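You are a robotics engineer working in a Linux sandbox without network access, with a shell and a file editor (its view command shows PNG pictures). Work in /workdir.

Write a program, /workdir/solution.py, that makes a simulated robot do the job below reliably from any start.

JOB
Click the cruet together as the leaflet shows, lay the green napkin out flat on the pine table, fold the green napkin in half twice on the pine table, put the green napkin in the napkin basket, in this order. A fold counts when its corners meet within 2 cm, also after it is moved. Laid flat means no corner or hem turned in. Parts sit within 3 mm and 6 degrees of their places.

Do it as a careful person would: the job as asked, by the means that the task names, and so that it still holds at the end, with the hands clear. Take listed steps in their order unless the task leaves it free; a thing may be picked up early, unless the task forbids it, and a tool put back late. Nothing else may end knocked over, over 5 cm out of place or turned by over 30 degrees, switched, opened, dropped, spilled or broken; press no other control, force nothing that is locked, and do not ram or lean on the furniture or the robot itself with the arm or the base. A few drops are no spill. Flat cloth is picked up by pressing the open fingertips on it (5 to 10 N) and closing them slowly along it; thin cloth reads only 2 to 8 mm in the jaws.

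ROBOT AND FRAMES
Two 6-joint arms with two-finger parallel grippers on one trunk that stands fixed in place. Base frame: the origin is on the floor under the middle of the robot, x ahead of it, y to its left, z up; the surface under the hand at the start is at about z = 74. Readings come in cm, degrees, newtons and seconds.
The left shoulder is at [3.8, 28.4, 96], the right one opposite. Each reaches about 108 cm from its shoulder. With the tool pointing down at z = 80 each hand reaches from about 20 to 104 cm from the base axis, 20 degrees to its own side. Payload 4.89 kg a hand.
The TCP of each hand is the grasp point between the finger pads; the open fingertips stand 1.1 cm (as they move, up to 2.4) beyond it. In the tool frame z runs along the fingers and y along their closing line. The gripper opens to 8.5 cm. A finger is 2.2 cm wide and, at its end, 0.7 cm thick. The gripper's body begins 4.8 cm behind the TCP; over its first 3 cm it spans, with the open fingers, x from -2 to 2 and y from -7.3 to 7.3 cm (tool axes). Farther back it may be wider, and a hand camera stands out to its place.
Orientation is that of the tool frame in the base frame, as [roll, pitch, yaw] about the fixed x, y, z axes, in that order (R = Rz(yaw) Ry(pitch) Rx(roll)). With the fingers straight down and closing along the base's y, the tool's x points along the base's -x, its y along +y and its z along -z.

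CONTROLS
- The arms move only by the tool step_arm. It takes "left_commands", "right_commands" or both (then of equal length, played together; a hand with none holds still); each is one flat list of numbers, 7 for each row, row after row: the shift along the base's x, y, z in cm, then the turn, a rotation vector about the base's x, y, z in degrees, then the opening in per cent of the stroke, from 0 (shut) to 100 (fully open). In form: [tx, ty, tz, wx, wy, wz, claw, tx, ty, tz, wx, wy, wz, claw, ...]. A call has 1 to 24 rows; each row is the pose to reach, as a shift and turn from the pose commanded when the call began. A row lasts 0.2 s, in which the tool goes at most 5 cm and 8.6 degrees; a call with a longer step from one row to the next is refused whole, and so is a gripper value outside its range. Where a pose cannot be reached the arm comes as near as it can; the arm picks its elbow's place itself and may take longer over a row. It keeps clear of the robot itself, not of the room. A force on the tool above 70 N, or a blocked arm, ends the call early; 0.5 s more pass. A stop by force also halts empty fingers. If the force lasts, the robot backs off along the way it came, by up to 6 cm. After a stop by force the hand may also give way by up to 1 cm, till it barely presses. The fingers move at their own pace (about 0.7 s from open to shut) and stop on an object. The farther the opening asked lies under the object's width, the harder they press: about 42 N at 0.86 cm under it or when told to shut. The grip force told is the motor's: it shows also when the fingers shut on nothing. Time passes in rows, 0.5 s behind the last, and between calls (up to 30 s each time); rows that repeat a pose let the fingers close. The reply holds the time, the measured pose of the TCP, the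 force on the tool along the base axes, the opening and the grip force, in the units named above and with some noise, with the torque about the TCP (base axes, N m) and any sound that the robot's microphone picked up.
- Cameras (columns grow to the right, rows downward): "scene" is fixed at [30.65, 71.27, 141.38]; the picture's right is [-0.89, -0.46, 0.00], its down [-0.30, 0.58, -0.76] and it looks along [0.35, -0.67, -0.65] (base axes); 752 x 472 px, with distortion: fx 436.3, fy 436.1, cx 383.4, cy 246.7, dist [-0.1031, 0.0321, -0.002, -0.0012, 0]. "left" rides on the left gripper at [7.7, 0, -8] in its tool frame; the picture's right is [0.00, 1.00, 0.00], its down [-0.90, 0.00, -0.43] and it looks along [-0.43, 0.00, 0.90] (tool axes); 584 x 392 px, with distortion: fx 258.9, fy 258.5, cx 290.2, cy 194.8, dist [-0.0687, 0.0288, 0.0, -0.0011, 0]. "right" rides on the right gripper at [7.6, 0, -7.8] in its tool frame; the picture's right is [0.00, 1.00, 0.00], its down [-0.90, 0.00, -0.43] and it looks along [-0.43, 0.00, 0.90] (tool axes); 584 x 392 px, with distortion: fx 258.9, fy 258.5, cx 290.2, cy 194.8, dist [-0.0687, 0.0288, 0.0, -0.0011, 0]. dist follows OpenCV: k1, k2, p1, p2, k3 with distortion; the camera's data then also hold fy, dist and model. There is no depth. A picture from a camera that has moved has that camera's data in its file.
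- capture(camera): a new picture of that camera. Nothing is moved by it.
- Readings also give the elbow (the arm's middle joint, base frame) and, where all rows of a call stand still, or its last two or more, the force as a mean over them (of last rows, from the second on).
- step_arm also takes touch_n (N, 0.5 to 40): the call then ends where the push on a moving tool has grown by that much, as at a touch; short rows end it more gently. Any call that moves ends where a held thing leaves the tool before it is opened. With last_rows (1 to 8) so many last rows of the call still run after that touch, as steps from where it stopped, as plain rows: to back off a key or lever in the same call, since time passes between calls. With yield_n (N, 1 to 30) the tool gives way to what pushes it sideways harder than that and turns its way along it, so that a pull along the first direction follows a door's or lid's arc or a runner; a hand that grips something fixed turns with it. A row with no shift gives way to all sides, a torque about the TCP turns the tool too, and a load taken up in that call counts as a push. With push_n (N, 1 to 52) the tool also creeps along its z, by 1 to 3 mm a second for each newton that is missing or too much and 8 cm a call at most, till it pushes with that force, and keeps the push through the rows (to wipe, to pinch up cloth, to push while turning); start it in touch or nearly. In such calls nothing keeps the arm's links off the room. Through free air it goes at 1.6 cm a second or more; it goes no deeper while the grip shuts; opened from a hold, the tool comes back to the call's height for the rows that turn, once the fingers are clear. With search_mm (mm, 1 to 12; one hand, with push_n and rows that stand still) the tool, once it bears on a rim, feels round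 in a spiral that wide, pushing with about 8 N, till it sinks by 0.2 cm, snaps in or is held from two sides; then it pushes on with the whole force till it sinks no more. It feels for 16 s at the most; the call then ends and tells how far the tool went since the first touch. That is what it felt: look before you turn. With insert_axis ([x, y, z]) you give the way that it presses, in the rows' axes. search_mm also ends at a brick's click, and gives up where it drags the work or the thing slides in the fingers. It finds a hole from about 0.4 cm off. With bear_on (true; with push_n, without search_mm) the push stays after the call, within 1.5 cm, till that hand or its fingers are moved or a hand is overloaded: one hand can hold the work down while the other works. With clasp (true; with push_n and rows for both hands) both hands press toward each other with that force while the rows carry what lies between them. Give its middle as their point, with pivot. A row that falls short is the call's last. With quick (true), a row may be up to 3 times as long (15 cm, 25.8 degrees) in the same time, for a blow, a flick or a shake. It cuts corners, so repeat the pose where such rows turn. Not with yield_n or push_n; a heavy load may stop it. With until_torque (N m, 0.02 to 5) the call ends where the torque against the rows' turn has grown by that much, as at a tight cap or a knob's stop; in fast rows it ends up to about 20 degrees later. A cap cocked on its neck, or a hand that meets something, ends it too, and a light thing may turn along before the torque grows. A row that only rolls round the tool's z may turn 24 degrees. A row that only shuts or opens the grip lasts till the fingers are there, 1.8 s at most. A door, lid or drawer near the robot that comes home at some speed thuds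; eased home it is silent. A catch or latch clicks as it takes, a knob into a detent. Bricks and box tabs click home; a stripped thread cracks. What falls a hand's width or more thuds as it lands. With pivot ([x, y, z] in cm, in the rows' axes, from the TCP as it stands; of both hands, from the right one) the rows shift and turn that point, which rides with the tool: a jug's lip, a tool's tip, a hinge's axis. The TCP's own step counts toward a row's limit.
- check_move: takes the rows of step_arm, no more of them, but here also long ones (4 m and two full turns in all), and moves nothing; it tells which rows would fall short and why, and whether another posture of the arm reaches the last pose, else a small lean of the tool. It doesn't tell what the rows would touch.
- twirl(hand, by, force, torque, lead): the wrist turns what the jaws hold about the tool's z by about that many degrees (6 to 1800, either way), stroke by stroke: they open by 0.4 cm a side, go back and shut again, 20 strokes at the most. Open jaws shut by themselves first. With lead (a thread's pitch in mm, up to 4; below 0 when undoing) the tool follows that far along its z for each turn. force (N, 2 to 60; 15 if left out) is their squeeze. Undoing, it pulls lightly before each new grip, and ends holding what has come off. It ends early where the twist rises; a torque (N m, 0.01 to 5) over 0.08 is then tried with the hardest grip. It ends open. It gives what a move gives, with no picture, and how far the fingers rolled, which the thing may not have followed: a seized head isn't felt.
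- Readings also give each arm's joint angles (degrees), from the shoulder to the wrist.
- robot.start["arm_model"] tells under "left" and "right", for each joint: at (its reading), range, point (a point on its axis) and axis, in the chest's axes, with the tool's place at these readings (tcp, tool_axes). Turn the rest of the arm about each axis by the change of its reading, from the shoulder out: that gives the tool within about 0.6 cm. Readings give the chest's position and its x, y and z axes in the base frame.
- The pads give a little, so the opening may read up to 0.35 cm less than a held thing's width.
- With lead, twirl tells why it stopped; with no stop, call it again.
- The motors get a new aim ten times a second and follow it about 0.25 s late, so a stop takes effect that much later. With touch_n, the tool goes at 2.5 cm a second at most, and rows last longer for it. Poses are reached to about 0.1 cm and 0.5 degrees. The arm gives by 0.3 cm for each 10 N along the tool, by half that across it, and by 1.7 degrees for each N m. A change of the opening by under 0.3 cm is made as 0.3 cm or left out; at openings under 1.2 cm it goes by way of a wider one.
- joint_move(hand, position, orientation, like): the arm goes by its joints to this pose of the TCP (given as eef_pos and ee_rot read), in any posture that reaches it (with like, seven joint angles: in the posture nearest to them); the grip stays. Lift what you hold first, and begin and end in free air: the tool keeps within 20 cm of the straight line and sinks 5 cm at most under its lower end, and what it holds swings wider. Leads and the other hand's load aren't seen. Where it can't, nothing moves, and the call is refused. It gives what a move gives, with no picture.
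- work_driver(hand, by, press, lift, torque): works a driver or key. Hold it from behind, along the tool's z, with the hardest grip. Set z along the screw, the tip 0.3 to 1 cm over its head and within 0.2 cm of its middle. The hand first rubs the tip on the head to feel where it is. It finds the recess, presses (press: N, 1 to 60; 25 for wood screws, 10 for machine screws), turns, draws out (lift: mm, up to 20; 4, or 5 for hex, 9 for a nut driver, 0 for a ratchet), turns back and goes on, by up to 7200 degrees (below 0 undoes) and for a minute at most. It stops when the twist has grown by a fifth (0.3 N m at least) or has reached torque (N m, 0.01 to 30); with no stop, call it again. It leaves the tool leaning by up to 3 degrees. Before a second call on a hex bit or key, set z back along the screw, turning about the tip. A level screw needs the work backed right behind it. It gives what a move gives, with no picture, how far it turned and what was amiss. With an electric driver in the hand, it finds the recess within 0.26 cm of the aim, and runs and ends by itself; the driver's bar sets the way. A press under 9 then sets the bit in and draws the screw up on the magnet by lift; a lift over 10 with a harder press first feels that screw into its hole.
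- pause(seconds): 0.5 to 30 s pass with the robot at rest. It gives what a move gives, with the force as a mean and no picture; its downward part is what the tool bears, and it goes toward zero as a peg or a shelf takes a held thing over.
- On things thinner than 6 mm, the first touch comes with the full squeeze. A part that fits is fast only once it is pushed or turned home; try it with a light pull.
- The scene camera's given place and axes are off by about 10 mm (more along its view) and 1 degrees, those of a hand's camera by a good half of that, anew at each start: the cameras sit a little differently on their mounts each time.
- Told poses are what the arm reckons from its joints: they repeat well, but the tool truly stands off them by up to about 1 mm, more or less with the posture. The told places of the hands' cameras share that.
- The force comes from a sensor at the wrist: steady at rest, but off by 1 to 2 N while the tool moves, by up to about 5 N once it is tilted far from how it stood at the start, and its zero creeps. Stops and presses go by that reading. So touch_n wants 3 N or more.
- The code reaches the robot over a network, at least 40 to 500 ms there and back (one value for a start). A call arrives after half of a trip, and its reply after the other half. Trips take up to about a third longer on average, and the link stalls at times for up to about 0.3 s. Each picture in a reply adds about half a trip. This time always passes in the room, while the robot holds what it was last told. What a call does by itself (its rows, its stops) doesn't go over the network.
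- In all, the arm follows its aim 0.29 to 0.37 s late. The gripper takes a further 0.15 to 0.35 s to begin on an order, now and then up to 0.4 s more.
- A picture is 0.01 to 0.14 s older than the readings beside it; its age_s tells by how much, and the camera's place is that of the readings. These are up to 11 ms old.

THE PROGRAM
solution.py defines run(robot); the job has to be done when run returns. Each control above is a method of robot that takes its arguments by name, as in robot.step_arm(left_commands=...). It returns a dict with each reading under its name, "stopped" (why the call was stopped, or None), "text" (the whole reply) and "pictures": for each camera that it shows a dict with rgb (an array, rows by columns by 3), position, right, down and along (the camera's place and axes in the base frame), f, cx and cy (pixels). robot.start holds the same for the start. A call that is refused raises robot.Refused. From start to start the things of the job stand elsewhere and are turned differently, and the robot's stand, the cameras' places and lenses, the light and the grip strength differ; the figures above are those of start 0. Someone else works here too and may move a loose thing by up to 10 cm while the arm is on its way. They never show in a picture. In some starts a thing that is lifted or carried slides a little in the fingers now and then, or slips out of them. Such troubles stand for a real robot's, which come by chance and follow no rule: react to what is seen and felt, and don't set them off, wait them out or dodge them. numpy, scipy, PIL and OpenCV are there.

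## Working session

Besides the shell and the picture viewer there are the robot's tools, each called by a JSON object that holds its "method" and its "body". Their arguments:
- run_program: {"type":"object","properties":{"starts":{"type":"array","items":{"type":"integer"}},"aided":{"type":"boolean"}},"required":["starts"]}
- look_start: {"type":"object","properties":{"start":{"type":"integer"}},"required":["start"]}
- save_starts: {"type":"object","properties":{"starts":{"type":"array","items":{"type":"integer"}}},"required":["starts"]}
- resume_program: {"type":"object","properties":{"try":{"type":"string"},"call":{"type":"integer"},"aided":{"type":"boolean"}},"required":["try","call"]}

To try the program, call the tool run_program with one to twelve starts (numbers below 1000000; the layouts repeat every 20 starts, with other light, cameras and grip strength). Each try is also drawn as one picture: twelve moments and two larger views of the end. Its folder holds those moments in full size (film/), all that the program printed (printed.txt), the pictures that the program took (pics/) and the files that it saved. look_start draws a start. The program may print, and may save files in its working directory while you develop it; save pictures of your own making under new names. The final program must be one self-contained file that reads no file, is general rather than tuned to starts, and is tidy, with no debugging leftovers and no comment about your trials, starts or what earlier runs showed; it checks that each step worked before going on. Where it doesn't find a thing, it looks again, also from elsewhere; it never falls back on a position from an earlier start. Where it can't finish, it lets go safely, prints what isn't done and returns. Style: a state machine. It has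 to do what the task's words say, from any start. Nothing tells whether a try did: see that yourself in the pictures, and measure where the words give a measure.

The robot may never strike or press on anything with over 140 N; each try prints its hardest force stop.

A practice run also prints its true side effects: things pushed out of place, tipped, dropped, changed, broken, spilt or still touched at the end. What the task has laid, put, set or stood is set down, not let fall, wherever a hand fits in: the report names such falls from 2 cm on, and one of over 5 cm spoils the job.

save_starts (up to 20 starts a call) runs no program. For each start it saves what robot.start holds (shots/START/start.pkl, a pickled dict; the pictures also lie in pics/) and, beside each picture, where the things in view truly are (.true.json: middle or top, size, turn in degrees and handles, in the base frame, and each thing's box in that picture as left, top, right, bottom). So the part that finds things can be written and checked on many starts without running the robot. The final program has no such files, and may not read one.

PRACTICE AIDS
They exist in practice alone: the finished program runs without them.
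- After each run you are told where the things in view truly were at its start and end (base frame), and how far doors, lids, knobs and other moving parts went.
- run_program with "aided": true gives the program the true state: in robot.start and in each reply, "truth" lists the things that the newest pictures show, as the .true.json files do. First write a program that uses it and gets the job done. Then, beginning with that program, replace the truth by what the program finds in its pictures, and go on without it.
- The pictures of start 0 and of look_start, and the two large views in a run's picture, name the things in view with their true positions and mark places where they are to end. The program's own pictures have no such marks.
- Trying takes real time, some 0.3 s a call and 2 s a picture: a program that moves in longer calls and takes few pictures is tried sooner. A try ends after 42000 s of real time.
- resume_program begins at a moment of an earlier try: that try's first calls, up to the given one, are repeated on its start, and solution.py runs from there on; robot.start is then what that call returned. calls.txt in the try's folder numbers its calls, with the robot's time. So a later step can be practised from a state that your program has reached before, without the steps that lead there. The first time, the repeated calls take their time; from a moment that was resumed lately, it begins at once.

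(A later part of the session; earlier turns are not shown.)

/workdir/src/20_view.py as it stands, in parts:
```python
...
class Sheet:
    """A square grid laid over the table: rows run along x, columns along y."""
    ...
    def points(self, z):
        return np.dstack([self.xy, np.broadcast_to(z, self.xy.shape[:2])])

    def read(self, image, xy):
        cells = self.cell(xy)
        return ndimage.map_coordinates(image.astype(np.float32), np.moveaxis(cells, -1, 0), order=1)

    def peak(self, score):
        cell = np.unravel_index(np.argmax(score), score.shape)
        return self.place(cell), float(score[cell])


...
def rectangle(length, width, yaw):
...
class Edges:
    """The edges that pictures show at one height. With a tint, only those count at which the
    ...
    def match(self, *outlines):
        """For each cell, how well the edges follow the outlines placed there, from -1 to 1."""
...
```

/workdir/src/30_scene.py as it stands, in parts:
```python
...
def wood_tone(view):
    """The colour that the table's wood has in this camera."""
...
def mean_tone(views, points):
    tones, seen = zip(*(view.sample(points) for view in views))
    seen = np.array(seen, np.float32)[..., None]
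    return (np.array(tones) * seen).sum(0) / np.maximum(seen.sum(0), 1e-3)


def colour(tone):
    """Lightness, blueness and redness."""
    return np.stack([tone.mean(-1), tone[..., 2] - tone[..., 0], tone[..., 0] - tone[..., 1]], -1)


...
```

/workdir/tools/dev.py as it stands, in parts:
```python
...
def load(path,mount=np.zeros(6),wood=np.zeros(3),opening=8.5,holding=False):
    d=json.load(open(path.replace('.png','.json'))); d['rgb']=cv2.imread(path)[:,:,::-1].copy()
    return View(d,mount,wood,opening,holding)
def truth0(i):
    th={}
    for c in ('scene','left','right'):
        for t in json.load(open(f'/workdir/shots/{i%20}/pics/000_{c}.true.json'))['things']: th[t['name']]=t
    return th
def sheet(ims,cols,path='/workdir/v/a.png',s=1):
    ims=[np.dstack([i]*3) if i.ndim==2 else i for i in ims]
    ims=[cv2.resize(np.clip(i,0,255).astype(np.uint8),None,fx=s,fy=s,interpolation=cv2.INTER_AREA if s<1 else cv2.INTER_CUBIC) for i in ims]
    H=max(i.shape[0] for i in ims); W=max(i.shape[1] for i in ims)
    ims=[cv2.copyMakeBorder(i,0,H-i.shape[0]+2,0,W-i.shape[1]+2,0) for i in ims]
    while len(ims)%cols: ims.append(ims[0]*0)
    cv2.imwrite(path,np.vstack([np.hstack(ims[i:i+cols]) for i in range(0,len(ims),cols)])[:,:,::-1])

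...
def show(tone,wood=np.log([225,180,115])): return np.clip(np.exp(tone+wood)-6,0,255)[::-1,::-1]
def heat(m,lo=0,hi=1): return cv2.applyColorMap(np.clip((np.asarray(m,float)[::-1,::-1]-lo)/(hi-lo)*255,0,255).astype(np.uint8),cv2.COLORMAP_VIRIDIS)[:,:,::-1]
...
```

```bash
cd /workdir && cat src/20_view.py src/30_scene.py src/40_cruet.py
```

```text
# ---------------------------------------------------------------- cameras

CAMERA_PLACE = np.array([7.7, 0.0, -7.9])
CAMERA_AXIS = np.array([-0.43, 0.0, 0.903])


def camera_pose(target, distance, yaw=0.0, pitch=25.5):
    """The pose at which a hand's camera faces the target; at the default pitch it looks straight down."""
    rot = down(yaw, pitch)
    return Pose(np.asarray(target, float) - rot @ (distance * CAMERA_AXIS + CAMERA_PLACE), rot)


class View:
    """A picture with its camera, corrected by the error of its mount (shift and turn in camera axes)."""

    def __init__(self, picture, mount, wood, opening, holding=False):
        self.rgb = np.ascontiguousarray(picture['rgb'])
        self.tone = np.log(self.rgb + np.float32(6)) - np.float32(wood)
        self.matrix = np.array([[picture['f'], 0, picture['cx']],
                                [0, picture.get('fy', picture['f']), picture['cy']], [0, 0, 1.0]])
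        self.dist = np.array(picture.get('dist', np.zeros(5)), float)
        self.told = np.array(picture['position'], float), np.array([picture[k] for k in ('right', 'down', 'along')]).T
        self.remount(mount)
        self.clear = self._past_fingers(opening, holding)

    def remount(self, mount):
        origin, axes = self.told
        self.origin = origin + axes @ mount[:3]
        self.axes = axes @ Rotation.from_rotvec(mount[3:], degrees=True).as_matrix()

    def project(self, points):
        local = (np.asarray(points, float) - self.origin) @ self.axes
        depth = np.maximum(local[..., 2], 1e-3)
        x, y = np.clip(local[..., 0] / depth, -2, 2), np.clip(local[..., 1] / depth, -2, 2)
        k1, k2, p1, p2, k3 = self.dist
        r = x * x + y * y
        scale = 1 + r * (k1 + r * (k2 + r * k3))
        bent = np.stack([x * scale + 2 * p1 * x * y + p2 * (r + 2 * x * x),
                         y * scale + p1 * (r + 2 * y * y) + 2 * p2 * x * y], -1)
        return bent * np.diag(self.matrix)[:2] + self.matrix[:2, 2]

    def local_rays(self, pixels):
        flat = cv2.undistortPoints(np.asarray(pixels, float).reshape(-1, 1, 2), self.matrix, self.dist)[:, 0]
        rays = np.column_stack([flat, np.ones(len(flat))])
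        return rays / np.linalg.norm(rays, axis=1, keepdims=True)

    def on_plane(self, pixels, z):
        rays = self.local_rays(pixels) @ self.axes.T
        return self.origin + rays * ((z - self.origin[2]) / rays[:, 2])[:, None]



    def _past_fingers(self, opening, holding):
        """The pixels that the hand itself leaves free."""
        to_camera = np.array([[0, 1, 0], [-CAMERA_AXIS[2], 0, CAMERA_AXIS[0]], CAMERA_AXIS])
        end, half = tip(opening), opening / 2
        blocks = [[(2.2, -4.8, -4.5, 4.5), (3.0, -6.0, -4.5, 4.5)]]
        for side in (1, -1):
            inner = -0.3 if holding else half - 0.25
            pad = [(1.35, end + 0.2, inner, half + 1.1), (1.35, end - 4.0, inner, half + 1.8)]
            link = [(1.6, end - 3.0, half - 0.3, half + 2.4), (2.2, -5.0, 0.5, 7.5)]
            blocks += [[(x, z, side * a, side * b) for x, z, a, b in block] for block in (pad, link)]
        clear = np.ones(self.rgb.shape[:2], np.uint8)
        for block in blocks:
            corners = np.array([(s * x, y, z) for x, z, *ys in block for y in ys for s in (1, -1)])
            pixels = self.project(self.told[0] + (corners - CAMERA_PLACE) @ (self.told[1] @ to_camera).T)
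            cv2.fillConvexPoly(clear, cv2.convexHull(np.round(pixels).astype(np.int32)), 0)
        return clear

    def sample(self, points):
        """The tone at points in the room, against that of the table's wood, and whether they are in view."""
        pixels = self.project(points).astype(np.float32)
        grid = pixels.reshape(-1, pixels.shape[-2], 2)
        tone = cv2.remap(self.tone, grid, None, cv2.INTER_LINEAR, borderMode=cv2.BORDER_REPLICATE)
        seen = cv2.remap(self.clear, grid, None, cv2.INTER_NEAREST)
        return tone.reshape(np.shape(points)), seen.reshape(np.shape(points)[:-1]) > 0


class Sheet:
    """A square grid laid over the table: rows run along x, columns along y."""

    def __init__(self, centre, half, step):
        self.step = step
        count = 2 * int(round(half / step)) + 1
        self.corner = np.asarray(centre, float)[:2] - count // 2 * step
        self.xy = self.place(np.indices((count, count)).transpose(1, 2, 0))

    def place(self, cells):
        return self.corner + np.asarray(cells) * self.step

    def cell(self, xy):
        return (np.asarray(xy) - self.corner) / self.step

    def points(self, z):
        return np.dstack([self.xy, np.broadcast_to(z, self.xy.shape[:2])])

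    def read(self, image, xy):
        cells = self.cell(xy)
        return ndimage.map_coordinates(image.astype(np.float32), np.moveaxis(cells, -1, 0), order=1)

    def peak(self, score):
        cell = np.unravel_index(np.argmax(score), score.shape)
        return self.place(cell), float(score[cell])


def blur(image, sigma):
    return cv2.GaussianBlur(np.asarray(image, np.float32), (0, 0), sigma)


def circle(radius, centre=(0.0, 0.0)):
    """An outline: points, and their outward normals."""
    normals = heading(np.linspace(0, 360, 90, endpoint=False)).T
    return np.asarray(centre) + radius * normals, normals


def rectangle(length, width, yaw):
    points, normals = [], []
    for quarter in range(4):
        normal = heading(yaw + 90 * quarter)
        out, along = (width, length) if quarter % 2 else (length, width)
        for offset in np.arange(1.5 - along / 2, along / 2 - 1.4, 0.2):
            points.append(normal * out / 2 + offset * across(normal))
            normals.append(normal)
    return np.array(points), np.array(normals)


class Edges:
    """The edges that pictures show at one height. With a tint, only those count at which the
    tone changes that way from the outside of an outline to its inside."""

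    def __init__(self, views, sheet, z, tint=None, faint=0.2):
        self.sheet, self.order = sheet, 2 if tint is None else 1
        self.field, self.weight = np.zeros(sheet.xy.shape, np.float32), np.zeros(sheet.xy.shape[:2], np.float32)
        for view in views:
            tone, seen = view.sample(sheet.points(z))
            tone = blur(tone if tint is None else tone @ np.float32(tint), max(0.8, 0.05 / sheet.step))
            gx, gy = np.gradient(tone, sheet.step, axis=(0, 1))
            if tint is None:
                power = (gx * gx + gy * gy).mean(2) + faint ** 2
                field = np.dstack([(gx * gx - gy * gy).mean(2) / power, 2 * (gx * gy).mean(2) / power])
            else:
                field = -np.dstack([gx, gy]) / np.sqrt(gx * gx + gy * gy + faint ** 2)[..., None]
            self.field += field * seen[..., None]
            self.weight += seen

    def match(self, *outlines):
        """For each cell, how well the edges follow the outlines placed there, from -1 to 1."""
        points, normals = (np.vstack(part) for part in zip(*outlines))
        reach = int(np.abs(points).max() / self.sheet.step) + 2
        cells = points / self.sheet.step + reach
        angle = self.order * np.arctan2(normals[:, 1], normals[:, 0])
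        low, rest = np.floor(cells).astype(int), cells % 1

        def gather(image, values):
            kernel = np.zeros((2 * reach + 1,) * 2, np.float32)
            for corner in np.ndindex(2, 2):
                np.add.at(kernel, tuple((low + corner).T), values * np.abs(1 - rest - corner).prod(1))
            return cv2.filter2D(image, -1, kernel / len(points), borderType=cv2.BORDER_CONSTANT)

        total = gather(self.field[..., 0], np.cos(angle)) + gather(self.field[..., 1], np.sin(angle))
        return total / np.maximum(gather(self.weight, 1.0) + 0.15, 0.7)


# ---------------------------------------------------------------- the table and what stands on it

BRIGHT = (1 / 3, 1 / 3, 1 / 3)
BLUE = (-1.0, 0.0, 1.0)


def wood_tone(view):
    """The colour that the table's wood has in this camera."""
    red, green, blue = view.tone[view.clear > 0].T
    warm = (red > green) & (green > blue + 0.1) & (green > np.median(green))
    if warm.sum() < 2000:
        raise Trouble('the table is not in view')
    return np.array([np.median(channel[warm]) for channel in (red, green, blue)])


def find_mount(views):
    """The error of a camera's mount, from points that its pictures have in common."""
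    sift = cv2.SIFT_create(nfeatures=1500, contrastThreshold=0.015)
    found = []
    for view in views:
        view.remount(np.zeros(6))
        grey = cv2.cvtColor(view.rgb, cv2.COLOR_RGB2GRAY)
        grey = np.clip(grey * (230 / np.percentile(grey, 95)), 0, 255).astype(np.uint8)
        keys, looks = sift.detectAndCompute(grey, view.clear)
        if len(keys) > 10:
            found.append((view, view.local_rays([key.pt for key in keys]), looks))

    def miss(a, rays_a, b, rays_b):
        """By how many pixels two rays miss each other, and the height at which they pass."""
        rays_a, rays_b = rays_a @ a.axes.T, rays_b @ b.axes.T
        normal = np.cross(rays_a, rays_b)
        sine = np.linalg.norm(normal, axis=1)
        depth = (np.cross(b.origin - a.origin, rays_b) * normal).sum(1) / sine ** 2
        gap = normal @ (b.origin - a.origin) / sine
        return gap * a.matrix[0, 0] / np.maximum(depth, 10), a.origin[2] + depth * rays_a[:, 2]

    ties = []
    for (a, rays_a, looks_a), (b, rays_b, looks_b) in combinations(found, 2):
        pairs = [(m.queryIdx, m.trainIdx) for m, rival in cv2.BFMatcher().knnMatch(looks_a, looks_b, k=2)
                 if m.distance < 0.8 * rival.distance]
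        i, j = np.array(pairs, int).reshape(-1, 2).T
        gap, height = miss(a, rays_a[i], b, rays_b[j])
        sound = (np.abs(gap) < 25) & (height > TABLE - 6) & (height < TABLE + 16)
        ties.append((a, rays_a[i[sound]], b, rays_b[j[sound]]))

    def misses(mount):
        for view in views:
            view.remount(mount)
        return np.concatenate([miss(*tie)[0] for tie in ties] + [mount / 2])

    mount = np.zeros(6)
    for scale in (4.0, 1.5, 0.5):
        mount = least_squares(misses, mount, loss='cauchy', f_scale=scale).x
    agreeing = (np.abs(misses(mount)) < 1).sum()
    log('mount', mount, agreeing)  # DEV
    return mount if agreeing > 150 else None


def find_table_edge(views):
    """The x of the table's front edge."""
    sheet = Sheet((45.0, -10.0), 35.0, 0.25)
    edges = Edges(views, sheet, TABLE, BRIGHT, faint=1.0)
    strength = -edges.field[..., 0].sum(1) / (edges.weight.sum(1) + 40)
    row = int(np.argmax(strength))
    return float(sheet.place([row, 0])[0]) if strength[row] > 0.4 else None


class Box(namedtuple('Box', 'length width top hue centre yaw', defaults=(None, None))):
    """A rectangular rim; hue tells whether its floor is bluer (1) or redder (-1) than the table."""

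    def gap(self, xy):
        """How far points lie outside the rim; inside it, below 0."""
        axis = heading(self.yaw)
        out = np.abs((np.asarray(xy) - self.centre) @ np.array([axis, across(axis)]).T) - [self.length / 2, self.width / 2]
        return np.linalg.norm(np.maximum(out, 0), axis=-1) + np.minimum(out.max(-1), 0)

    def posts(self):
        return [(self.centre + point, 0.3, self.top) for point in rectangle(self.length, self.width, self.yaw)[0][::4]]


BASKET = Box(21.6, 21.6, TABLE + 4.0, -1)
TRAY = Box(23.6, 13.6, TABLE + 1.2, 1)


def find_box(views, box, edge, near, within):
    """Where the box stands on the table, or None."""
    def best(centre, half, step, yaws):
        sheet = Sheet(centre, half + norm([box.length, box.width]) / 2, step)
        edges = Edges(views, sheet, box.top, faint=0.12)
        blueness = colour(mean_tone(views, sheet.points(box.top)))[..., 1]
        size = int(0.8 * box.width / step)
        floor = np.clip(cv2.blur(box.hue * np.minimum(blueness, 2 - 3 * blueness), (size, size)), -0.3, 0.15)
        allowed = (np.abs(sheet.xy - centre).max(-1) <= half) & (sheet.xy[..., 0] > edge + 5)
        floor = np.where(allowed, 1.5 * floor, -9)
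        return max((sheet.peak(floor + edges.match(rectangle(box.length, box.width, yaw))) + (yaw,) for yaw in yaws),
                   key=lambda found: found[1])

    turn = 45 if box.length == box.width else 90
    centre, _, yaw = best(np.asarray(near), within, 0.5, np.arange(-turn, turn, 4))
    centre, score, yaw = best(centre, 1.0, 0.15, yaw + np.arange(-3, 3.1, 1))
    log('box', box.width, centre, yaw, score)  # DEV
    return box._replace(centre=centre, yaw=float(yaw)) if score > 0.55 else None


def mean_tone(views, points):
    tones, seen = zip(*(view.sample(points) for view in views))
    seen = np.array(seen, np.float32)[..., None]
    return (np.array(tones) * seen).sum(0) / np.maximum(seen.sum(0), 1e-3)


def colour(tone):
    """Lightness, blueness and redness."""
    return np.stack([tone.mean(-1), tone[..., 2] - tone[..., 0], tone[..., 0] - tone[..., 1]], -1)


# ---------------------------------------------------------------- seeing the cruet

# face: radius and height of the circle that a part shows from above; hues: the range of its colour;
# hold: how high over its foot the fingertips take it; rest and rim: the heights of its seat.
Part = namedtuple('Part', 'name width height face hues hold socket rest rim snaps')
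WHITE = ((-0.25, 0.2, -0.4), (1.2, 0.8, 0.03))
BLACK = ((-3.0, -0.05, -0.4), (-0.4, 0.9, 0.12))
PICKS = ((-2.0, -1.0, 0.05), (-0.35, -0.05, 0.8))
BROWN = ((-1.0, -0.6, 0.08), (-0.1, 0.0, 0.45))
PLATE, RING, TUBE = TABLE + 1.2, TABLE + 2.3, TABLE + 3.0
SALT = Part('salt pot', 3.0, 5.0, (1.32, 4.35), WHITE, 2.6, 'white', PLATE, RING, False)
PEPPER = Part('pepper pot', 3.0, 5.0, (1.32, 4.35), BLACK, 2.6, 'black', PLATE, RING, False)
WHITE_TOP = Part('white top', 3.5, 1.4, (1.73, 1.25), WHITE, 0.3, 'white', PLATE + 4.1, PLATE + 5, True)
BLACK_TOP = Part('black top', 3.5, 1.4, (1.73, 1.25), BLACK, 0.3, 'black', PLATE + 4.1, PLATE + 5, True)
HOLDER = Part('pick holder', 3.0, 5.5, (1.37, 4.35), PICKS, 2.4, 'red', PLATE, RING, False)
HANDLE = Part('handle', 2.2, 12.0, (1.08, 11.5), BROWN, 9.6, 'centre', PLATE, TUBE, True)
PARTS = (SALT, PEPPER, WHITE_TOP, BLACK_TOP, HOLDER, HANDLE)
STAND_RADIUS, SOCKET_CIRCLE = 5.8, 3.6


def find_part(views, part, foot, near, within, allowed=None):
    """Where an upright part stands with its foot at that height, and how well it matches there."""
    radius, height = part.face
    step = 0.04 if within < 2 else 0.12
    sheet = Sheet(near, within + radius + 0.5, step)
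    score = Edges(views, sheet, foot + height, faint=0.7 if within < 2 else 0.25).match(circle(radius))
    low, high = np.array(part.hues)
    misfits = []
    for view in views:
        tone, seen = view.sample(sheet.points(foot + height))
        hues = blur(colour(tone), 0.4 * radius / step)
        misfits.append(np.where(seen, (np.maximum(low - hues, 0) + np.maximum(hues - high, 0)).sum(-1), np.nan))
    misfits = np.sort(np.array(misfits), axis=0)
    counted = np.isfinite(misfits).sum(0)
    misfit = np.take_along_axis(misfits, (np.maximum(counted, 1)[None] - 1) // 2, 0)[0]
    score = score - 2 * np.nan_to_num(misfit, nan=1.0)
    inside = np.linalg.norm(sheet.xy - near, axis=-1) <= within
    return sheet.peak(np.where(inside & (allowed(sheet.xy) if allowed else True), score, -9))


def find_disc(views, edge, near, within):
    """The stand's blue disc, or None."""
    sheet = Sheet(near, within + STAND_RADIUS + 1, 0.2)
    score = Edges(views, sheet, PLATE - 0.2, BLUE, faint=0.4).match(circle(STAND_RADIUS))
    centre, score = sheet.peak(score * (sheet.xy[..., 0] > edge + 1))
    log('disc', centre, score)  # DEV
    return centre if score > 0.4 else None


def find_sockets(views, centre, filled):
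    """The middle of the stand and its sockets by colour. filled: the part that each one shows on top."""
    sheet = Sheet(centre, STAND_RADIUS + 1.5, 0.04)
    disc = Edges(views, sheet, PLATE - 0.2, BLUE, faint=1.5).match(circle(STAND_RADIUS))
    tube = -Edges(views, sheet, TUBE - 0.1, BRIGHT, faint=1.5).match(circle(0.48))
    walls = Edges(views, sheet, RING - 0.1, BRIGHT, faint=1.5)
    ring = walls.match(circle(1.9)) - walls.match(circle(1.57))
    centres = Sheet(centre, 0.5, 0.04).xy.reshape(-1, 1, 2)
    angles = np.arange(0, 120, 0.5)
    score = sheet.read(2 * disc + tube, centres) + sum(
        sheet.read(ring, centres + SOCKET_CIRCLE * heading(angles + turn).T) for turn in (0, 120, 240))
    i, j = np.unravel_index(np.argmax(score), score.shape)
    centre = centres[i, 0]
    places = [centre + SOCKET_CIRCLE * heading(angles[j] + turn) for turn in (0, 120, 240)]

    def likeness(name, place):
        part = filled.get(name)
        radius, z = (0.8 * part.face[0], part.rest + part.face[1]) if part else (0.7, PLATE)
        samples = [view.sample(np.column_stack([circle(radius, place)[0], np.full(90, z)])) for view in views]
        hues = [colour(tone[seen]) for tone, seen in samples if seen.any()]
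        if not hues:
            return 0.0
        light, _, red = np.percentile(np.vstack(hues), [[25], [50], [75]], axis=0)[:, 0].diagonal()
        return {'red': 3 * red, 'white': light - red, 'black': -light - red}[name]

    names = ('red', 'white', 'black')
    table = [[likeness(name, place) for place in places] for name in names]
    order = max(permutations(range(3)), key=lambda order: sum(row[k] for row, k in zip(table, order)))
    log('sockets', centre, angles[j], score[i, j], order, np.array(table))  # DEV
    return {'centre': centre, **{name: places[k] for name, k in zip(names, order)}}


# ---------------------------------------------------------------- putting the cruet together

class Cruet:
    """Finds the stand and the parts and seats them with the right hand."""

    HAND = 'right'

    def __init__(self, rig, edge, tray, stand):
        self.rig, self.edge, self.tray = rig, edge, tray
        self.sockets = {'centre': stand}
        self.seated = []
        self.places = {}
        self.held = None

    def filled(self):
        return {part.socket: part for part in self.seated}

    def foot(self, place):
        return TABLE + 0.4 * bool(self.tray.gap(place) < 0)

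    def posts(self, but=None):
        """All that stands in the hand's way."""
        loose = [(place, part.width / 2, self.foot(place) + part.height)
                 for part, place in self.places.items() if part is not but]
        seated = [(self.sockets[part.socket], part.width / 2, part.rest + part.height)
                  for part in self.seated if but is None or part.socket != but.socket or self.held is None]
        return loose + seated + self.tray.posts()

    def roomy_yaw(self, pos, opening, posts):
        return max(range(-90, 91, 10), key=lambda yaw: min(clearance(pos, yaw, opening, posts), 1.5) - abs(yaw) / 250)

    def see_stand(self):
        """Measure the stand from two sides; returns the pictures."""
        for distance in (24, 24, 40, 46):
            near = self.sockets['centre']
            views = [self.rig.view(self.HAND, at(near, RING), distance + 4 * (HANDLE in self.seated), yaw, pitch)
                     for yaw, pitch in ((0, 22), (-30, -8))]
            centre = find_disc(views, self.edge, near, distance - 8)
            if centre is not None:
                self.sockets = find_sockets(views, centre, self.filled())
                if norm(centre - near) < 4 and distance < 30:
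                    return views
                return self.see_stand() if distance > 30 else views
        raise Trouble('the cruet stand is not to be found')

    def see_parts(self, wide=False):
        """Find the loose parts that stand upright on or around the tray."""
        near = self.tray.centre
        views = [self.rig.view(self.HAND, at(near, TABLE + 2), 42 if wide else 32, yaw, pitch)
                 for yaw, pitch in (((30, 25), (-30, 10), (0, -5)) if wide else ((0, 20), (45, -5), (-45, -5)))]
        self.tray = find_box(views, TRAY, self.edge, near, 14) or self.tray
        stand = find_disc(views, self.edge, self.sockets['centre'], 12)
        stand = self.sockets['centre'] if stand is None else stand

        def allowed(xy):
            return (np.linalg.norm(xy - stand, axis=-1) > STAND_RADIUS + 0.8) & (xy[..., 0] > self.edge + 0.5)

        self.places = {}
        for part in PARTS:
            if part not in self.seated:
                place, score = find_part(views, part, TABLE + 0.3, near, 32 if wide else 22, allowed)
                log('part', part.name, place, score)  # DEV
                if score > 0.5:
                    self.places[part] = place

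    def stand_route(self, obstacles):
        """A way for the stand over bare table to the tray's right, where it leaves room for the napkin."""
        start, tray = self.sockets['centre'], self.tray
        right = tray.centre[1] - np.abs(rectangle(tray.length, tray.width, tray.yaw)[0][:, 1]).max()
        routes = []
        for depth, sway, spare in product(np.arange(18, 30, 2), (0, 3, 6, -3), (10.5, 13, 16)):
            goal = np.array([max(tray.centre[0] + 2, self.edge + 14), right - spare])
            back = tray.centre[0] + depth
            route = np.array([start, (back, start[1] + sway), (back, goal[1]), goal])
            track = np.vstack([np.linspace(a, b, 14) for a, b in zip(route, route[1:])])[2:]
            gap = min(tray.gap(track).min(), cKDTree(obstacles).query(track)[0].min()) - STAND_RADIUS
            routes.append((min(gap, 3.5) - 0.05 * (depth + abs(sway) + spare), route, track))
        return max(routes, key=lambda entry: entry[0])[1:]

    def stand_is_aside(self):
        return self.sockets['centre'][1] < self.tray.centre[1] - 10

    def carry_stand(self, obstacles):
        """Take the stand by the inner walls of two sockets and carry it just over the table."""
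        rig, hand, posts = self.rig, self.HAND, self.posts()
        self.see_stand()
        centre = self.sockets['centre']
        route, track = self.stand_route(np.vstack([obstacles, *self.places.values()]))
        height = PLATE + 0.2 + tip(4.5)
        grips = []
        for a, b in combinations(('red', 'white', 'black'), 2):
            offset = (self.sockets[a] + self.sockets[b]) / 2 - centre
            yaw = yaw_closing(self.sockets[a] - self.sockets[b])
            gap = min(clearance(at(point + offset, height), yaw, 5.4, posts) for point in track[::2])
            grips.append((min(gap, 2) - abs(yaw) / 100, offset, yaw))
        _, offset, yaw = max(grips, key=lambda grip: grip[0])
        rig.travel({hand: Pose(at(centre + offset, height + 7), down(yaw), WIDE)})
        now = find_disc([rig.look(hand)], self.edge, centre, 3)
        if now is None or norm(now - centre) > 0.45:
            return
        rig.go_exactly(hand, at(centre + offset, height + 2), opening=5.4)
        if not rig.go(hand, at(centre + offset, height), touch_n=4) or rig.pos(hand)[2] < height + 0.3:
            rig.go(hand, opening=0.0, hold=2)
            if 3.3 < rig.width(hand) < 4.7:
                rig.go(hand, at(centre + offset, height + 0.6), speed=3)
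                rig.move({hand: [Pose(at(point + offset, height + 0.6)) for point in route[1:]]}, speed=14)
                self.sockets['centre'] = rig.pos(hand)[:2] - offset
                if rig.width(hand) > 3:
                    rig.go(hand, at(rig.aim[hand].pos, height - 0.1), touch_n=5)
            if rig.width(hand) > 3:
                rig.go(hand, opening=5.4, hold=1)
        rig.shift(hand, 6 * UP)
        self.see_stand()

    def pick(self, part):
        """Take the part; False if it is not where it was seen or does not stay in the fingers."""
        rig, hand = self.rig, self.HAND
        place, opening = self.places[part], part.width + 1.4
        foot, posts = self.foot(place), self.posts(part)
        height = foot + part.hold + tip(part.width)
        yaw = self.roomy_yaw(at(place, height), opening, posts)
        hover = next(z for z in np.arange(foot + part.height + 6, TABLE + 30)
                     if clearance(at(place, z), yaw, WIDE, posts) > 1)
        rig.travel({hand: Pose(at(place, hover), down(yaw), WIDE)})
        view = rig.look(hand)
        place, score = find_part([view], part, foot, find_part([view], part, foot, place, 2.0)[0], 0.5)
        log('hover', part.name, place, score)  # DEV
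        if score < 0.3 or norm(place - self.places[part]) > 1.2:
            return False
        rig.go(hand, opening=opening)
        rig.go_exactly(hand, at(place, foot + part.height + 0.5 + tip(opening)))
        if rig.go(hand, at(place, height), touch_n=4):
            rig.shift(hand, 6 * UP)
            return False
        rig.go(hand, opening=0.0, hold=2)
        self.held = part
        if not self.holds():
            self.let_go(part)
            return False
        del self.places[part]
        return True

    def holds(self):
        return abs(self.rig.width(self.HAND) - self.held.width) < 0.45

    def let_go(self, part):
        self.rig.go(self.HAND, opening=part.width + 0.9, hold=1)
        self.rig.shift(self.HAND, (part.height - part.hold + 1) * UP, speed=10)
        self.held = None

    def bring(self, part):
        """Carry the part to just over its seat, looking once more whether the stand is still there."""
        rig, hand = self.rig, self.HAND
        reach = part.hold + tip(part.width)
        for _ in range(4):
            seat, posts = self.sockets[part.socket], self.posts(part)
            yaw = self.roomy_yaw(at(seat, part.rest + reach), part.width + 0.9, posts)
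            start = rig.aim[hand]
            spot = seat - 4 * down(yaw)[:2, 0]
            way = list(zip(np.linspace(start.pos[:2], spot, 12), np.linspace(yaw_of(start.rot), yaw, 12))) + [(seat, yaw)]
            places, radius, top = (np.array(column) for column in zip(*posts))
            under = cKDTree([xy for xy, _ in way]).query(places)[0] < radius + part.width / 2 + 1.2
            low = max([*top[under], TUBE, part.rim]) + 0.9 + reach
            height = next(z for z in np.arange(max(low, start.pos[2]), TABLE + 40, 0.5)
                          if all(clearance(at(xy, z), turn, part.width, posts) > 0.9 for xy, turn in way))
            rig.go(hand, at(start.pos, height), speed=10)
            if self.holds():
                rig.go(hand, at(spot, height), down(yaw), speed=14, hold=1)
            if not self.holds():
                return False
            view = rig.look(hand)
            centre = find_disc([view], self.edge, self.sockets['centre'], 14)
            if centre is None or norm(centre - self.sockets['centre']) < 0.5:
                rig.go(hand, at(seat, height), speed=10)
                rig.go_exactly(hand, at(seat, part.rim + 0.5 + reach), speed=8)
                return self.holds()
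            self.follow_stand(centre, height)
        return False

    def follow_stand(self, centre, height):
        """Measure a stand that has been moved, with the part still in the hand."""
        rig, hand, views = self.rig, self.HAND, []
        for yaw in (30, -30):
            rig.travel({hand: Pose(at(centre - 6 * down(yaw)[:2, 0], height + 4), down(yaw))}, above=height + 8)
            views.append(rig.look(hand))
        better = find_disc(views, self.edge, centre, 3)
        self.sockets = find_sockets(views, centre if better is None else better, self.filled())

    def seat(self, part):
        """Lower the part into its seat and press it home. Returns whether it was heard to snap in."""
        rig, hand = self.rig, self.HAND
        reach = part.hold + tip(part.width)
        bottom = at(rig.aim[hand].pos, part.rest + reach - 1.0)
        rig.go(hand, bottom, speed=1.5, touch_n=5)
        heard = rig.heard
        if rig.pos(hand)[2] - reach > part.rest + 0.5:
            rig.go(hand, hold=5, push_n=14, search_mm=6)
            heard += rig.heard
        if 'snap' not in heard:
            rig.go(hand, hold=5, push_n=17 if part.snaps else 10)
            heard += rig.heard
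        place = rig.pos(hand)[:2]
        rig.shift(hand, 0.25 * UP)
        self.let_go(part)
        return 'snap' in heard, place

    def press(self, part, place):
        """Press on the part with the fingertips until it snaps in."""
        rig, hand = self.rig, self.HAND
        top = part.rest + part.height + tip(0)
        rig.travel({hand: Pose(at(place, top + 1.5), None, 0.0)}, hold=4)
        rig.go(hand, at(place, top - 0.5), speed=1.5, touch_n=5)
        snapped = 'snap' in rig.heard
        for force in (28, 40, 52):
            if not snapped and rig.pos(hand)[2] < top + 0.55:
                rig.go(hand, hold=7, push_n=force)
                snapped = 'snap' in rig.heard
        rig.shift(hand, 4 * UP, speed=10)
        return snapped

    def sits(self, part):
        """Whether the part is seen upright in its seat."""
        self.seated.append(part)
        views = self.see_stand()
        self.seated.pop()
        seat = self.sockets[part.socket]
        place, score = find_part(views, part, part.rest, seat, 0.8)
        log('sits', part.name, place - seat, score)  # DEV
        return score > 0.3 and norm(place - seat) < 0.35
```

```bash
cd /workdir && cat tools/dev.py tools/mont.py tools/build.py tools/t8.py; ls runs/014_start9/pics | head -30; sed -n 60,200p runs/014_start8/log.txt | cut -c1-200
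```

```text
import sys,glob,json,os,types,pickle,numpy as np,cv2
_s=''.join(open(m).read() for m in sorted(glob.glob('/workdir/src/[0-9][0-9]_*.py'))).replace("open('log.txt', 'w')","__import__('sys').stdout if __import__('os').environ.get('V') else open('/dev/null','w')")
exec(compile(_s,'sol','exec'),globals())
def load(path,mount=np.zeros(6),wood=np.zeros(3),opening=8.5,holding=False):
    d=json.load(open(path.replace('.png','.json'))); d['rgb']=cv2.imread(path)[:,:,::-1].copy()
    return View(d,mount,wood,opening,holding)
def truth0(i):
    th={}
    for c in ('scene','left','right'):
        for t in json.load(open(f'/workdir/shots/{i%20}/pics/000_{c}.true.json'))['things']: th[t['name']]=t
    return th
def sheet(ims,cols,path='/workdir/v/a.png',s=1):
    ims=[np.dstack([i]*3) if i.ndim==2 else i for i in ims]
    ims=[cv2.resize(np.clip(i,0,255).astype(np.uint8),None,fx=s,fy=s,interpolation=cv2.INTER_AREA if s<1 else cv2.INTER_CUBIC) for i in ims]
    H=max(i.shape[0] for i in ims); W=max(i.shape[1] for i in ims)
    ims=[cv2.copyMakeBorder(i,0,H-i.shape[0]+2,0,W-i.shape[1]+2,0) for i in ims]
    while len(ims)%cols: ims.append(ims[0]*0)
    cv2.imwrite(path,np.vstack([np.hstack(ims[i:i+cols]) for i in range(0,len(ims),cols)])[:,:,::-1])

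np.set_printoptions(precision=2,suppress=True,linewidth=200)
def show(tone,wood=np.log([225,180,115])): return np.clip(np.exp(tone+wood)-6,0,255)[::-1,::-1]
def heat(m,lo=0,hi=1): return cv2.applyColorMap(np.clip((np.asarray(m,float)[::-1,::-1]-lo)/(hi-lo)*255,0,255).astype(np.uint8),cv2.COLORMAP_VIRIDIS)[:,:,::-1]
def views(run,h):
    m,w=pickle.load(open('/workdir/v/cal.pkl','rb'))[run,h]
    return [load(f,m,w) for f in sorted(glob.glob(f'/workdir/runs/{run}/pics/*_{h}.png'))]
RUNS=[(f'012_start{i}',i) for i in (3,21,22,24,25,26,27,38)]
import sys,cv2,glob,numpy as np,os
# usage: mont.py run cols scale names...
run=glob.glob(f'runs/{sys.argv[1]}*')[0]; cols=int(sys.argv[2]); s=float(sys.argv[3])
fs=[]
for n in sys.argv[4:]: fs+=sorted(glob.glob(f'{run}/pics/{n}*.png')) or sorted(glob.glob(f'{run}/{n}*.png'))
ims=[]
for f in fs:
    im=cv2.imread(f); k=s*584/im.shape[1]; im=cv2.resize(im,None,fx=k,fy=k,interpolation=cv2.INTER_AREA if k<1 else cv2.INTER_CUBIC)
    cv2.putText(im,os.path.basename(f)[:-4],(4,14),0,.5,(255,255,0),1); ims.append(im)
H=max(i.shape[0] for i in ims); W=max(i.shape[1] for i in ims)
ims=[cv2.copyMakeBorder(i,0,H-i.shape[0],0,W-i.shape[1],0) for i in ims]
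while len(ims)%cols: ims.append(ims[0]*0)
cv2.imwrite('v/a.png',np.vstack([np.hstack(ims[i:i+cols]) for i in range(0,len(ims),cols)]))
import sys,glob,re
# build.py [final | experiment files...]
mods=sorted(glob.glob('/workdir/src/[0-9][0-9]_*.py'))
s=''.join(open(m).read() for m in mods)
if sys.argv[1:]==['final']:
    s=''.join(l for l in s.splitlines(True) if not l.rstrip().endswith('# DEV'))
    s=re.sub(r'\n{4,}','\n\n\n',s); s=re.sub(r'\n\n\n(    def |TABLE)',r'\n\n\1',s).rstrip()+'\n'
else:
    for x in sys.argv[1:]: s+='\n'+open('/workdir/src/'+x+'.py').read()
open('/workdir/solution.py','w').write(s)
compile(s,'solution.py','exec'); print(len(s.splitlines()),'lines')
exec(open('/workdir/tools/dev.py').read())
import time
names=['cruet salt pot','cruet pepper pot','white cruet top','black cruet top','pick holder','cruet handle']
last=[]
def log(*a): last[:]=a
for run,i in RUNS:
    T=truth0(i); V=views(run,'right'); L=views(run,'left'); S=[L[1],V[1]]; t0=time.time()
    xe=find_table_edge(S); o=f"{i} edge {xe-(T['pine table']['top'][0]-40):.2f}"
    for b,n in ((BASKET,'napkin basket'),(TRAY,'cruet tray')):
        f=find_box(S,b,[xe+25,-10],55); o+=f" {n[-4:]} {last[2]-T[n]['centre'][:2]} {last[3]-T[n]['yaw']-90:.0f} s{last[4]:.2f}"
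    c=find_disc(S,[xe+25,-10],55); s=np.array(T['cruet stand']['centre'][:2]); o+=f" disc {c-s} {last[2]:.2f}"
    print(o,f'{time.time()-t0:.1f}s'); t0=time.time(); o='   '
    for vs in (V[8:10],V[8:9]):
        k=find_sockets(vs,find_disc(vs,c,10),{}); o+=f" st {k['centre']-s} red {k['red']-s-3.6*heading(T['cruet stand']['yaw']+90)} w {norm(k['white']-s-3.6*heading(T['cruet stand']['yaw']+210)):.2f} s{last[3]:.2f}"
    print(o,f'{time.time()-t0:.1f}s'); t0=time.time(); o='   ';o2='   '
    for k,(p,n) in enumerate(zip(PARTS,names)):
        c=np.array(T[n]['centre'][:2]); xy,sc=find_part(V[10:13],p,74.4,T['cruet tray']['centre'][:2],22); o+=f" {norm(xy-c):.2f} s{sc:.2f}|"
        xy,sc=find_part([V[13+k]],p,74.4,c,1.0); o2+=f" {xy-c} s{sc:.2f}|"
    print(o,f'{time.time()-t0:.1f}s'); print(o2)
000_left.json
000_left.png
000_right.json
000_right.png
000_scene.json
000_scene.png
002_left.json
002_left.png
003_right.json
003_right.png
007_left.json
007_left.png
009_left.json
009_left.png
011_left.json
011_left.png
014_left.json
014_left.png
017_left.json
017_left.png
019_left.json
019_left.png
023_right.json
023_right.png
026_right.json
026_right.png
028_right.json
028_right.png
031_right.json
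031_right.png
#45 t=75.9 r [69.87, -30.54, 79.53] F[-0.2, -0.1, 0.3] w5.4 g0.1   
#46 t=77.5 r [69.88, -30.53, 77.56] F[0.1, 0.0, 0.2] w5.4 g0.0 touch_n  
#47 t=79.6 r [69.86, -30.53, 77.57] F[0.3, -0.8, 0.6] w4.0 g30.3   
#48 t=80.7 r [69.87, -30.52, 78.08] F[0.0, -0.2, -3.4] w4.0 g29.5   
#49 t=82.7 r [79.54, -30.51, 78.68] F[0.0, -0.2, 0.8] w0.0 g22.5  stopped in row 4 (right hand): the held thing left the tool; the commanded  
#50 t=84.0 r [79.48, -30.51, 84.7] F[0.3, -0.3, -0.4] w0.0 g22.6   
#51 t=86.8 r [80.79, -31.61, 89.99] F[-1.2, -0.4, 0.4] w8.5 g0.1   
   pic 52 right
#53 t=89.8 r [74.18, -29.34, 89.56] F[0.7, -0.2, 0.5] w8.5 g0.1   
   pic 54 right
disc [76.67, -30.76] 0.86
sockets [76.51, -30.76] 96.0 5.7931395 (2, 0, 1) [[-0.3, -0.23, 3.36], [0.06, -1.43, -2.72], [0.14, 1.58, 0.48]]
#55 t=93.0 r [79.23, -30.79, 89.99] F[-0.8, -0.4, 0.2] w8.5 g0.1   
   pic 56 right
#57 t=95.9 r [72.6, -28.49, 89.52] F[0.5, 0.0, 0.5] w8.5 g0.1   
   pic 58 right
disc [76.51, -30.76] 0.86
sockets [76.51, -30.76] 96.0 5.8330827 (2, 0, 1) [[-0.29, -0.24, 3.25], [0.12, -1.39, -2.45], [0.08, 1.55, 0.29]]
#59 t=100.2 r [78.0, -29.73, 84.53] F[0.3, -0.1, 0.6] w8.5 g0.1   
   pic 60 right
disc [76.51, -30.76] 0.81
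#61 t=102.2 r [77.94, -29.7, 79.49] F[-0.3, -0.1, 0.3] w5.4 g0.2   
#62 t=103.4 r [78.01, -29.74, 79.61] F[0.0, -0.2, 0.0] w5.4 g0.0   
#63 t=105.1 r [78.02, -29.73, 77.64] F[0.1, -0.1, 0.5] w5.4 g0.0 touch_n  
#64 t=107.1 r [78.02, -29.74, 77.63] F[0.0, 0.0, 0.3] w0.0 g24.2   
#65 t=108.4 r [78.0, -29.75, 83.57] F[0.4, -0.4, -0.4] w0.0 g24.2   
#66 t=111.2 r [79.28, -30.77, 90.06] F[-1.2, -0.4, -0.2] w8.53 g0.0   
   pic 67 right
#68 t=114.2 r [72.6, -28.52, 89.63] F[0.5, 0.2, 0.6] w8.53 g0.2   
   pic 69 right
disc [67.71, -31.16] 0.88
sockets [67.67, -31.2] 100.5 6.1243052 (2, 0, 1) [[-0.41, -0.3, 2.69], [-0.13, -1.38, -2.09], [0.4, 1.58, 0.3]]
#70 t=117.3 r [70.42, -31.21, 90.07] F[-1.0, -0.4, 0.3] w8.53 g0.1   
   pic 71 right
#72 t=120.3 r [63.77, -29.0, 89.65] F[0.5, -0.3, 0.4] w8.53 g0.1   
   pic 73 right
disc [67.67, -31.2] 0.86
sockets [67.67, -31.24] 101.0 5.8557825 (2, 0, 1) [[-0.3, -0.26, 3.29], [0.08, -1.31, -2.46], [0.12, 1.48, 0.27]]
#74 t=124.4 r [69.06, -30.07, 84.57] F[0.2, -0.1, 0.5] w8.53 g0.1   
   pic 75 right
disc [67.67, -31.24] 0.81
#76 t=126.3 r [69.08, -30.07, 79.59] F[0.0, -0.2, 0.4] w5.4 g0.1   
#77 t=127.6 r [69.08, -30.07, 79.6] F[0.1, -0.1, 0.4] w5.4 g0.0   
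#78 t=129.2 r [69.03, -30.06, 77.57] F[0.2, 0.1, 0.4] w5.4 g0.0 touch_n  
#79 t=131.3 r [69.03, -30.04, 77.57] F[0.4, -0.4, -0.2] w4.0 g29.7   
#80 t=132.4 r [69.0, -29.99, 78.06] F[0.2, -0.1, -3.5] w4.0 g29.2   
#81 t=138.2 r [82.94, -65.07, 78.18] F[0.2, -0.1, -3.0] w4.0 g29.0   
#82 t=140.0 r [70.41, -65.05, 78.21] F[0.4, 0.1, -3.2] w4.0 g29.7   
#83 t=141.2 r [70.45, -65.04, 77.56] F[-0.7, 0.5, 0.6] w4.0 g29.4 touch_n  
#84 t=142.9 r [70.42, -65.03, 77.46] F[0.2, -0.2, 0.4] w5.36 g0.2   
#85 t=144.1 r [70.43, -65.05, 83.43] F[-0.3, 0.1, -0.5] w5.36 g0.0   
#86 t=147.0 r [71.75, -66.23, 90.06] F[-1.0, -0.5, 0.3] w8.53 g0.0   
   pic 87 right
#88 t=149.9 r [65.11, -64.04, 89.55] F[0.4, 0.3, 0.5] w8.53 g0.1   
   pic 89 right
disc [69.05, -66.23] 0.85
sockets [69.05, -66.27] 101.0 5.9307976 (2, 0, 1) [[-0.27, -0.22, 2.78], [-0.05, -1.48, -2.2], [0.23, 1.63, 0.35]]
#90 t=153.0 r [47.97, -51.99, 106.0] F[0.3, -0.2, -0.4] w8.53 g0.1   
#91 t=156.8 l [67.72, -9.46, 96.82] F[-0.1, 0.6, -0.3] w8.53 g0.1 r [56.44, -52.49, 100.01] F[-0.1, 0.2, 0.2] w8.53 g0.0   
   pic 92 left
NAP start [[25.7, 10.7, 1.0], [21.8, -0.3, 0.1], [20.3, -0.1, 3.2], [0.5, 13.4, 0.1]] {'corners': [[52.0, -1.1, 74.1], [55.7, -11.3, 74.1], [73.3, -14.8, 74.1], [75.2, -1.3, 76.4]], 'top_z': 79.2, 'li
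#93 t=160.8 l [54.36, -2.7, 82.27] F[0.3, -0.2, 0.2] w3.38 g0.0 r [69.99, -13.66, 82.37] F[0.2, 0.2, 0.4] w3.35 g0.0   
#94 t=162.2 l [54.39, -2.74, 76.9] F[0.2, 0.7, 0.4] w3.38 g0.0 r [69.98, -13.69, 76.94] F[0.2, 0.0, 0.3] w3.35 g0.0   
#95 t=163.7 l [54.37, -2.74, 76.44] F[-0.9, 1.3, 7.3] w3.38 g0.9 r [70.0, -13.69, 76.47] F[-1.5, -0.5, 7.1] w3.38 g0.4 push_n  
#96 t=166.3 l [54.42, -2.74, 76.55] F[1.2, 0.2, 6.4] w0.43 g1.9 r [70.06, -13.67, 76.57] F[-1.0, 1.1, 8.3] w0.32 g2.1 push_n  
#97 t=168.0 l [54.44, -2.75, 76.54] F[-0.1, 0.9, 7.0] w0.14 g29.3 r [70.06, -13.69, 76.56] F[-0.7, 0.7, 8.1] w0.22 g29.8   
#98 t=169.3 l [54.33, -2.68, 77.25] F[0.6, -0.1, -0.3] w0.14 g29.4 r [69.91, -13.71, 77.17] F[-0.1, -0.1, -0.5] w0.22 g30.2   
PINCH 0 {'left': 0.14, 'right': 0.22}
#99 t=174.2 l [67.54, -5.67, 109.36] F[-0.5, -6.7, 0.1] w0.14 g29.9 r [67.48, -23.39, 109.38] F[0.9, 6.5, -0.4] w0.22 g29.6   
#100 t=175.4 l [67.45, -5.66, 109.38] F[-0.6, -5.1, 0.2] w0.14 g30.1 r [67.45, -23.46, 109.4] F[0.7, 5.5, -0.7] w0.22 g30.0 touch_n stopped in row 3 (left hand): the force on the tool changed by as mu
half 8.76
   pic 101 scene
```

```bash
cd /workdir && ls runs/014_start9/pics | grep png | tr '\n' ' '; python3 tools/mont.py 014_start9 2 1 002_left 003_right 037_left 038_right; python3 -c "
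exec(open('tools/dev.py').read())
T=truth0(9); print({k:(v.get('centre') or v.get('top'),v.get('yaw')) for k,v in T.items()})"
```

```text
000_left.png 000_right.png 000_scene.png 002_left.png 003_right.png 007_left.png 009_left.png 011_left.png 014_left.png 017_left.png 019_left.png 023_right.png 026_right.png 028_right.png 031_right.png 033_right.png 035_right.png 039_left.png 040_right.png 044_right.png 047_right.png 049_right.png 052_right.png 054_right.png 057_right.png 070_right.png 073_right.png 075_right.png 077_right.png 079_right.png 093_right.png 095_right.png 097_right.png 099_right.png 102_right.png 115_right.png 117_right.png 119_right.png 121_right.png 123_right.png 136_right.png 138_right.png 140_right.png 143_right.png 145_right.png 157_right.png 159_right.png 162_right.png 164_right.png 166_right.png 178_right.png 181_right.png {'cruet stand': ([55.4, -27.6, 75.5], -48.0), 'cruet salt pot': ([54.4, -53.8, 76.9], -82.0), 'cruet pepper pot': ([53.4, -47.0, 76.9], -82.0), 'pick holder': ([61.8, -52.7, 77.1], -82.0), 'cruet handle': ([60.9, -46.0, 80.4], -82.0), 'white cruet top': ([46.0, -48.1, 75.1], -82.0), 'black cruet top': ([47.0, -54.9, 75.1], -82.0), 'green napkin': ([52.0, -6.8, 75.6], None), 'pine table': ([77.5, -35.5, 74.0], -90.0), 'linen basket': ([49.2, 16.3, 74.5], -90.0), 'napkin basket': ([49.2, 16.3, 76.0], -90.0), 'cruet tray': ([53.9, -50.4, 75.7], -82.0)}
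```

View /workdir/v/a.png

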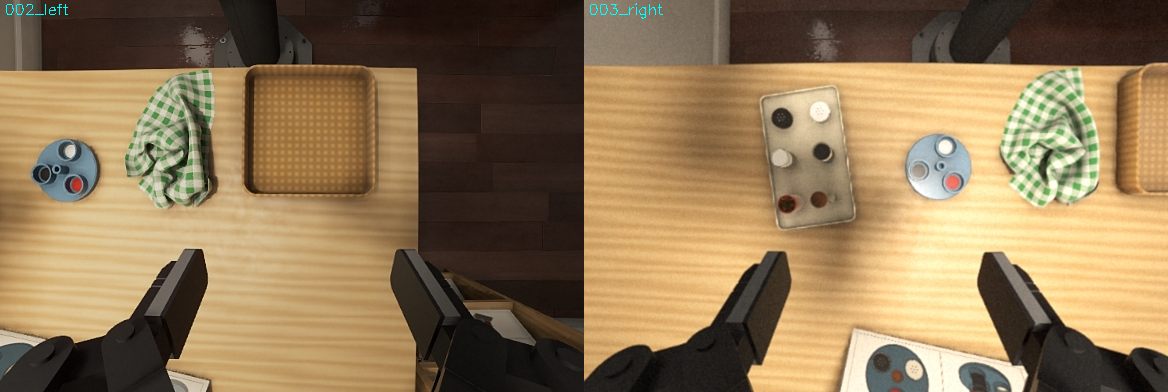

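```bash
cd /workdir && cat > tools/t10.py <<'E'
exec(open('/workdir/tools/dev.py').read())
L=load('runs/014_start9/pics/002_left.png',np.array([-0.25, -0.07, -0.18, 0.17, -0.6, -0.01])); R=load('runs/014_start9/pics/003_right.png',np.array([-0.36, -0.27, 0.21, -0.58, -0.38, -0.21]))
for v in (L,R): v.tone-=np.float32(wood_tone(v))
vs=[L,R]; sh=Sheet((60,-25),40,.25)
t=mean_tone(vs,sh.points(75.2)); e=Edges(vs,sh,75.2,faint=.12); m=e.match(rectangle(23.6,13.6,8))
print(sh.peak(m), sh.read(colour(t)[...,1],np.array([[54,-50.4],[50,-50]])))
for l in (22.6,23,23.6,24,24.5):
    print(l,[round(Edges(vs,Sheet((53.9,-50.4),16,.25),75.2,faint=.12).match(rectangle(l,l-10,y)).max(),2) for y in (4,6,8,10)])
sheet([show(t),heat(m),heat(colour(t)[...,1],-.5,1)],3,s=1.2)
E
python3 tools/t10.py
```

```text
(array([48.25, 12.25]), 0.5501822233200073) [0.19 0.24]
22.6 [np.float32(0.43), np.float32(0.44), np.float32(0.45), np.float32(0.41)]
23 [np.float32(0.42), np.float32(0.46), np.float32(0.51), np.float32(0.48)]
23.6 [np.float32(0.42), np.float32(0.45), np.float32(0.45), np.float32(0.45)]
24 [np.float32(0.41), np.float32(0.45), np.float32(0.51), np.float32(0.5)]
24.5 [np.float32(0.37), np.float32(0.43), np.float32(0.44), np.float32(0.46)]
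```

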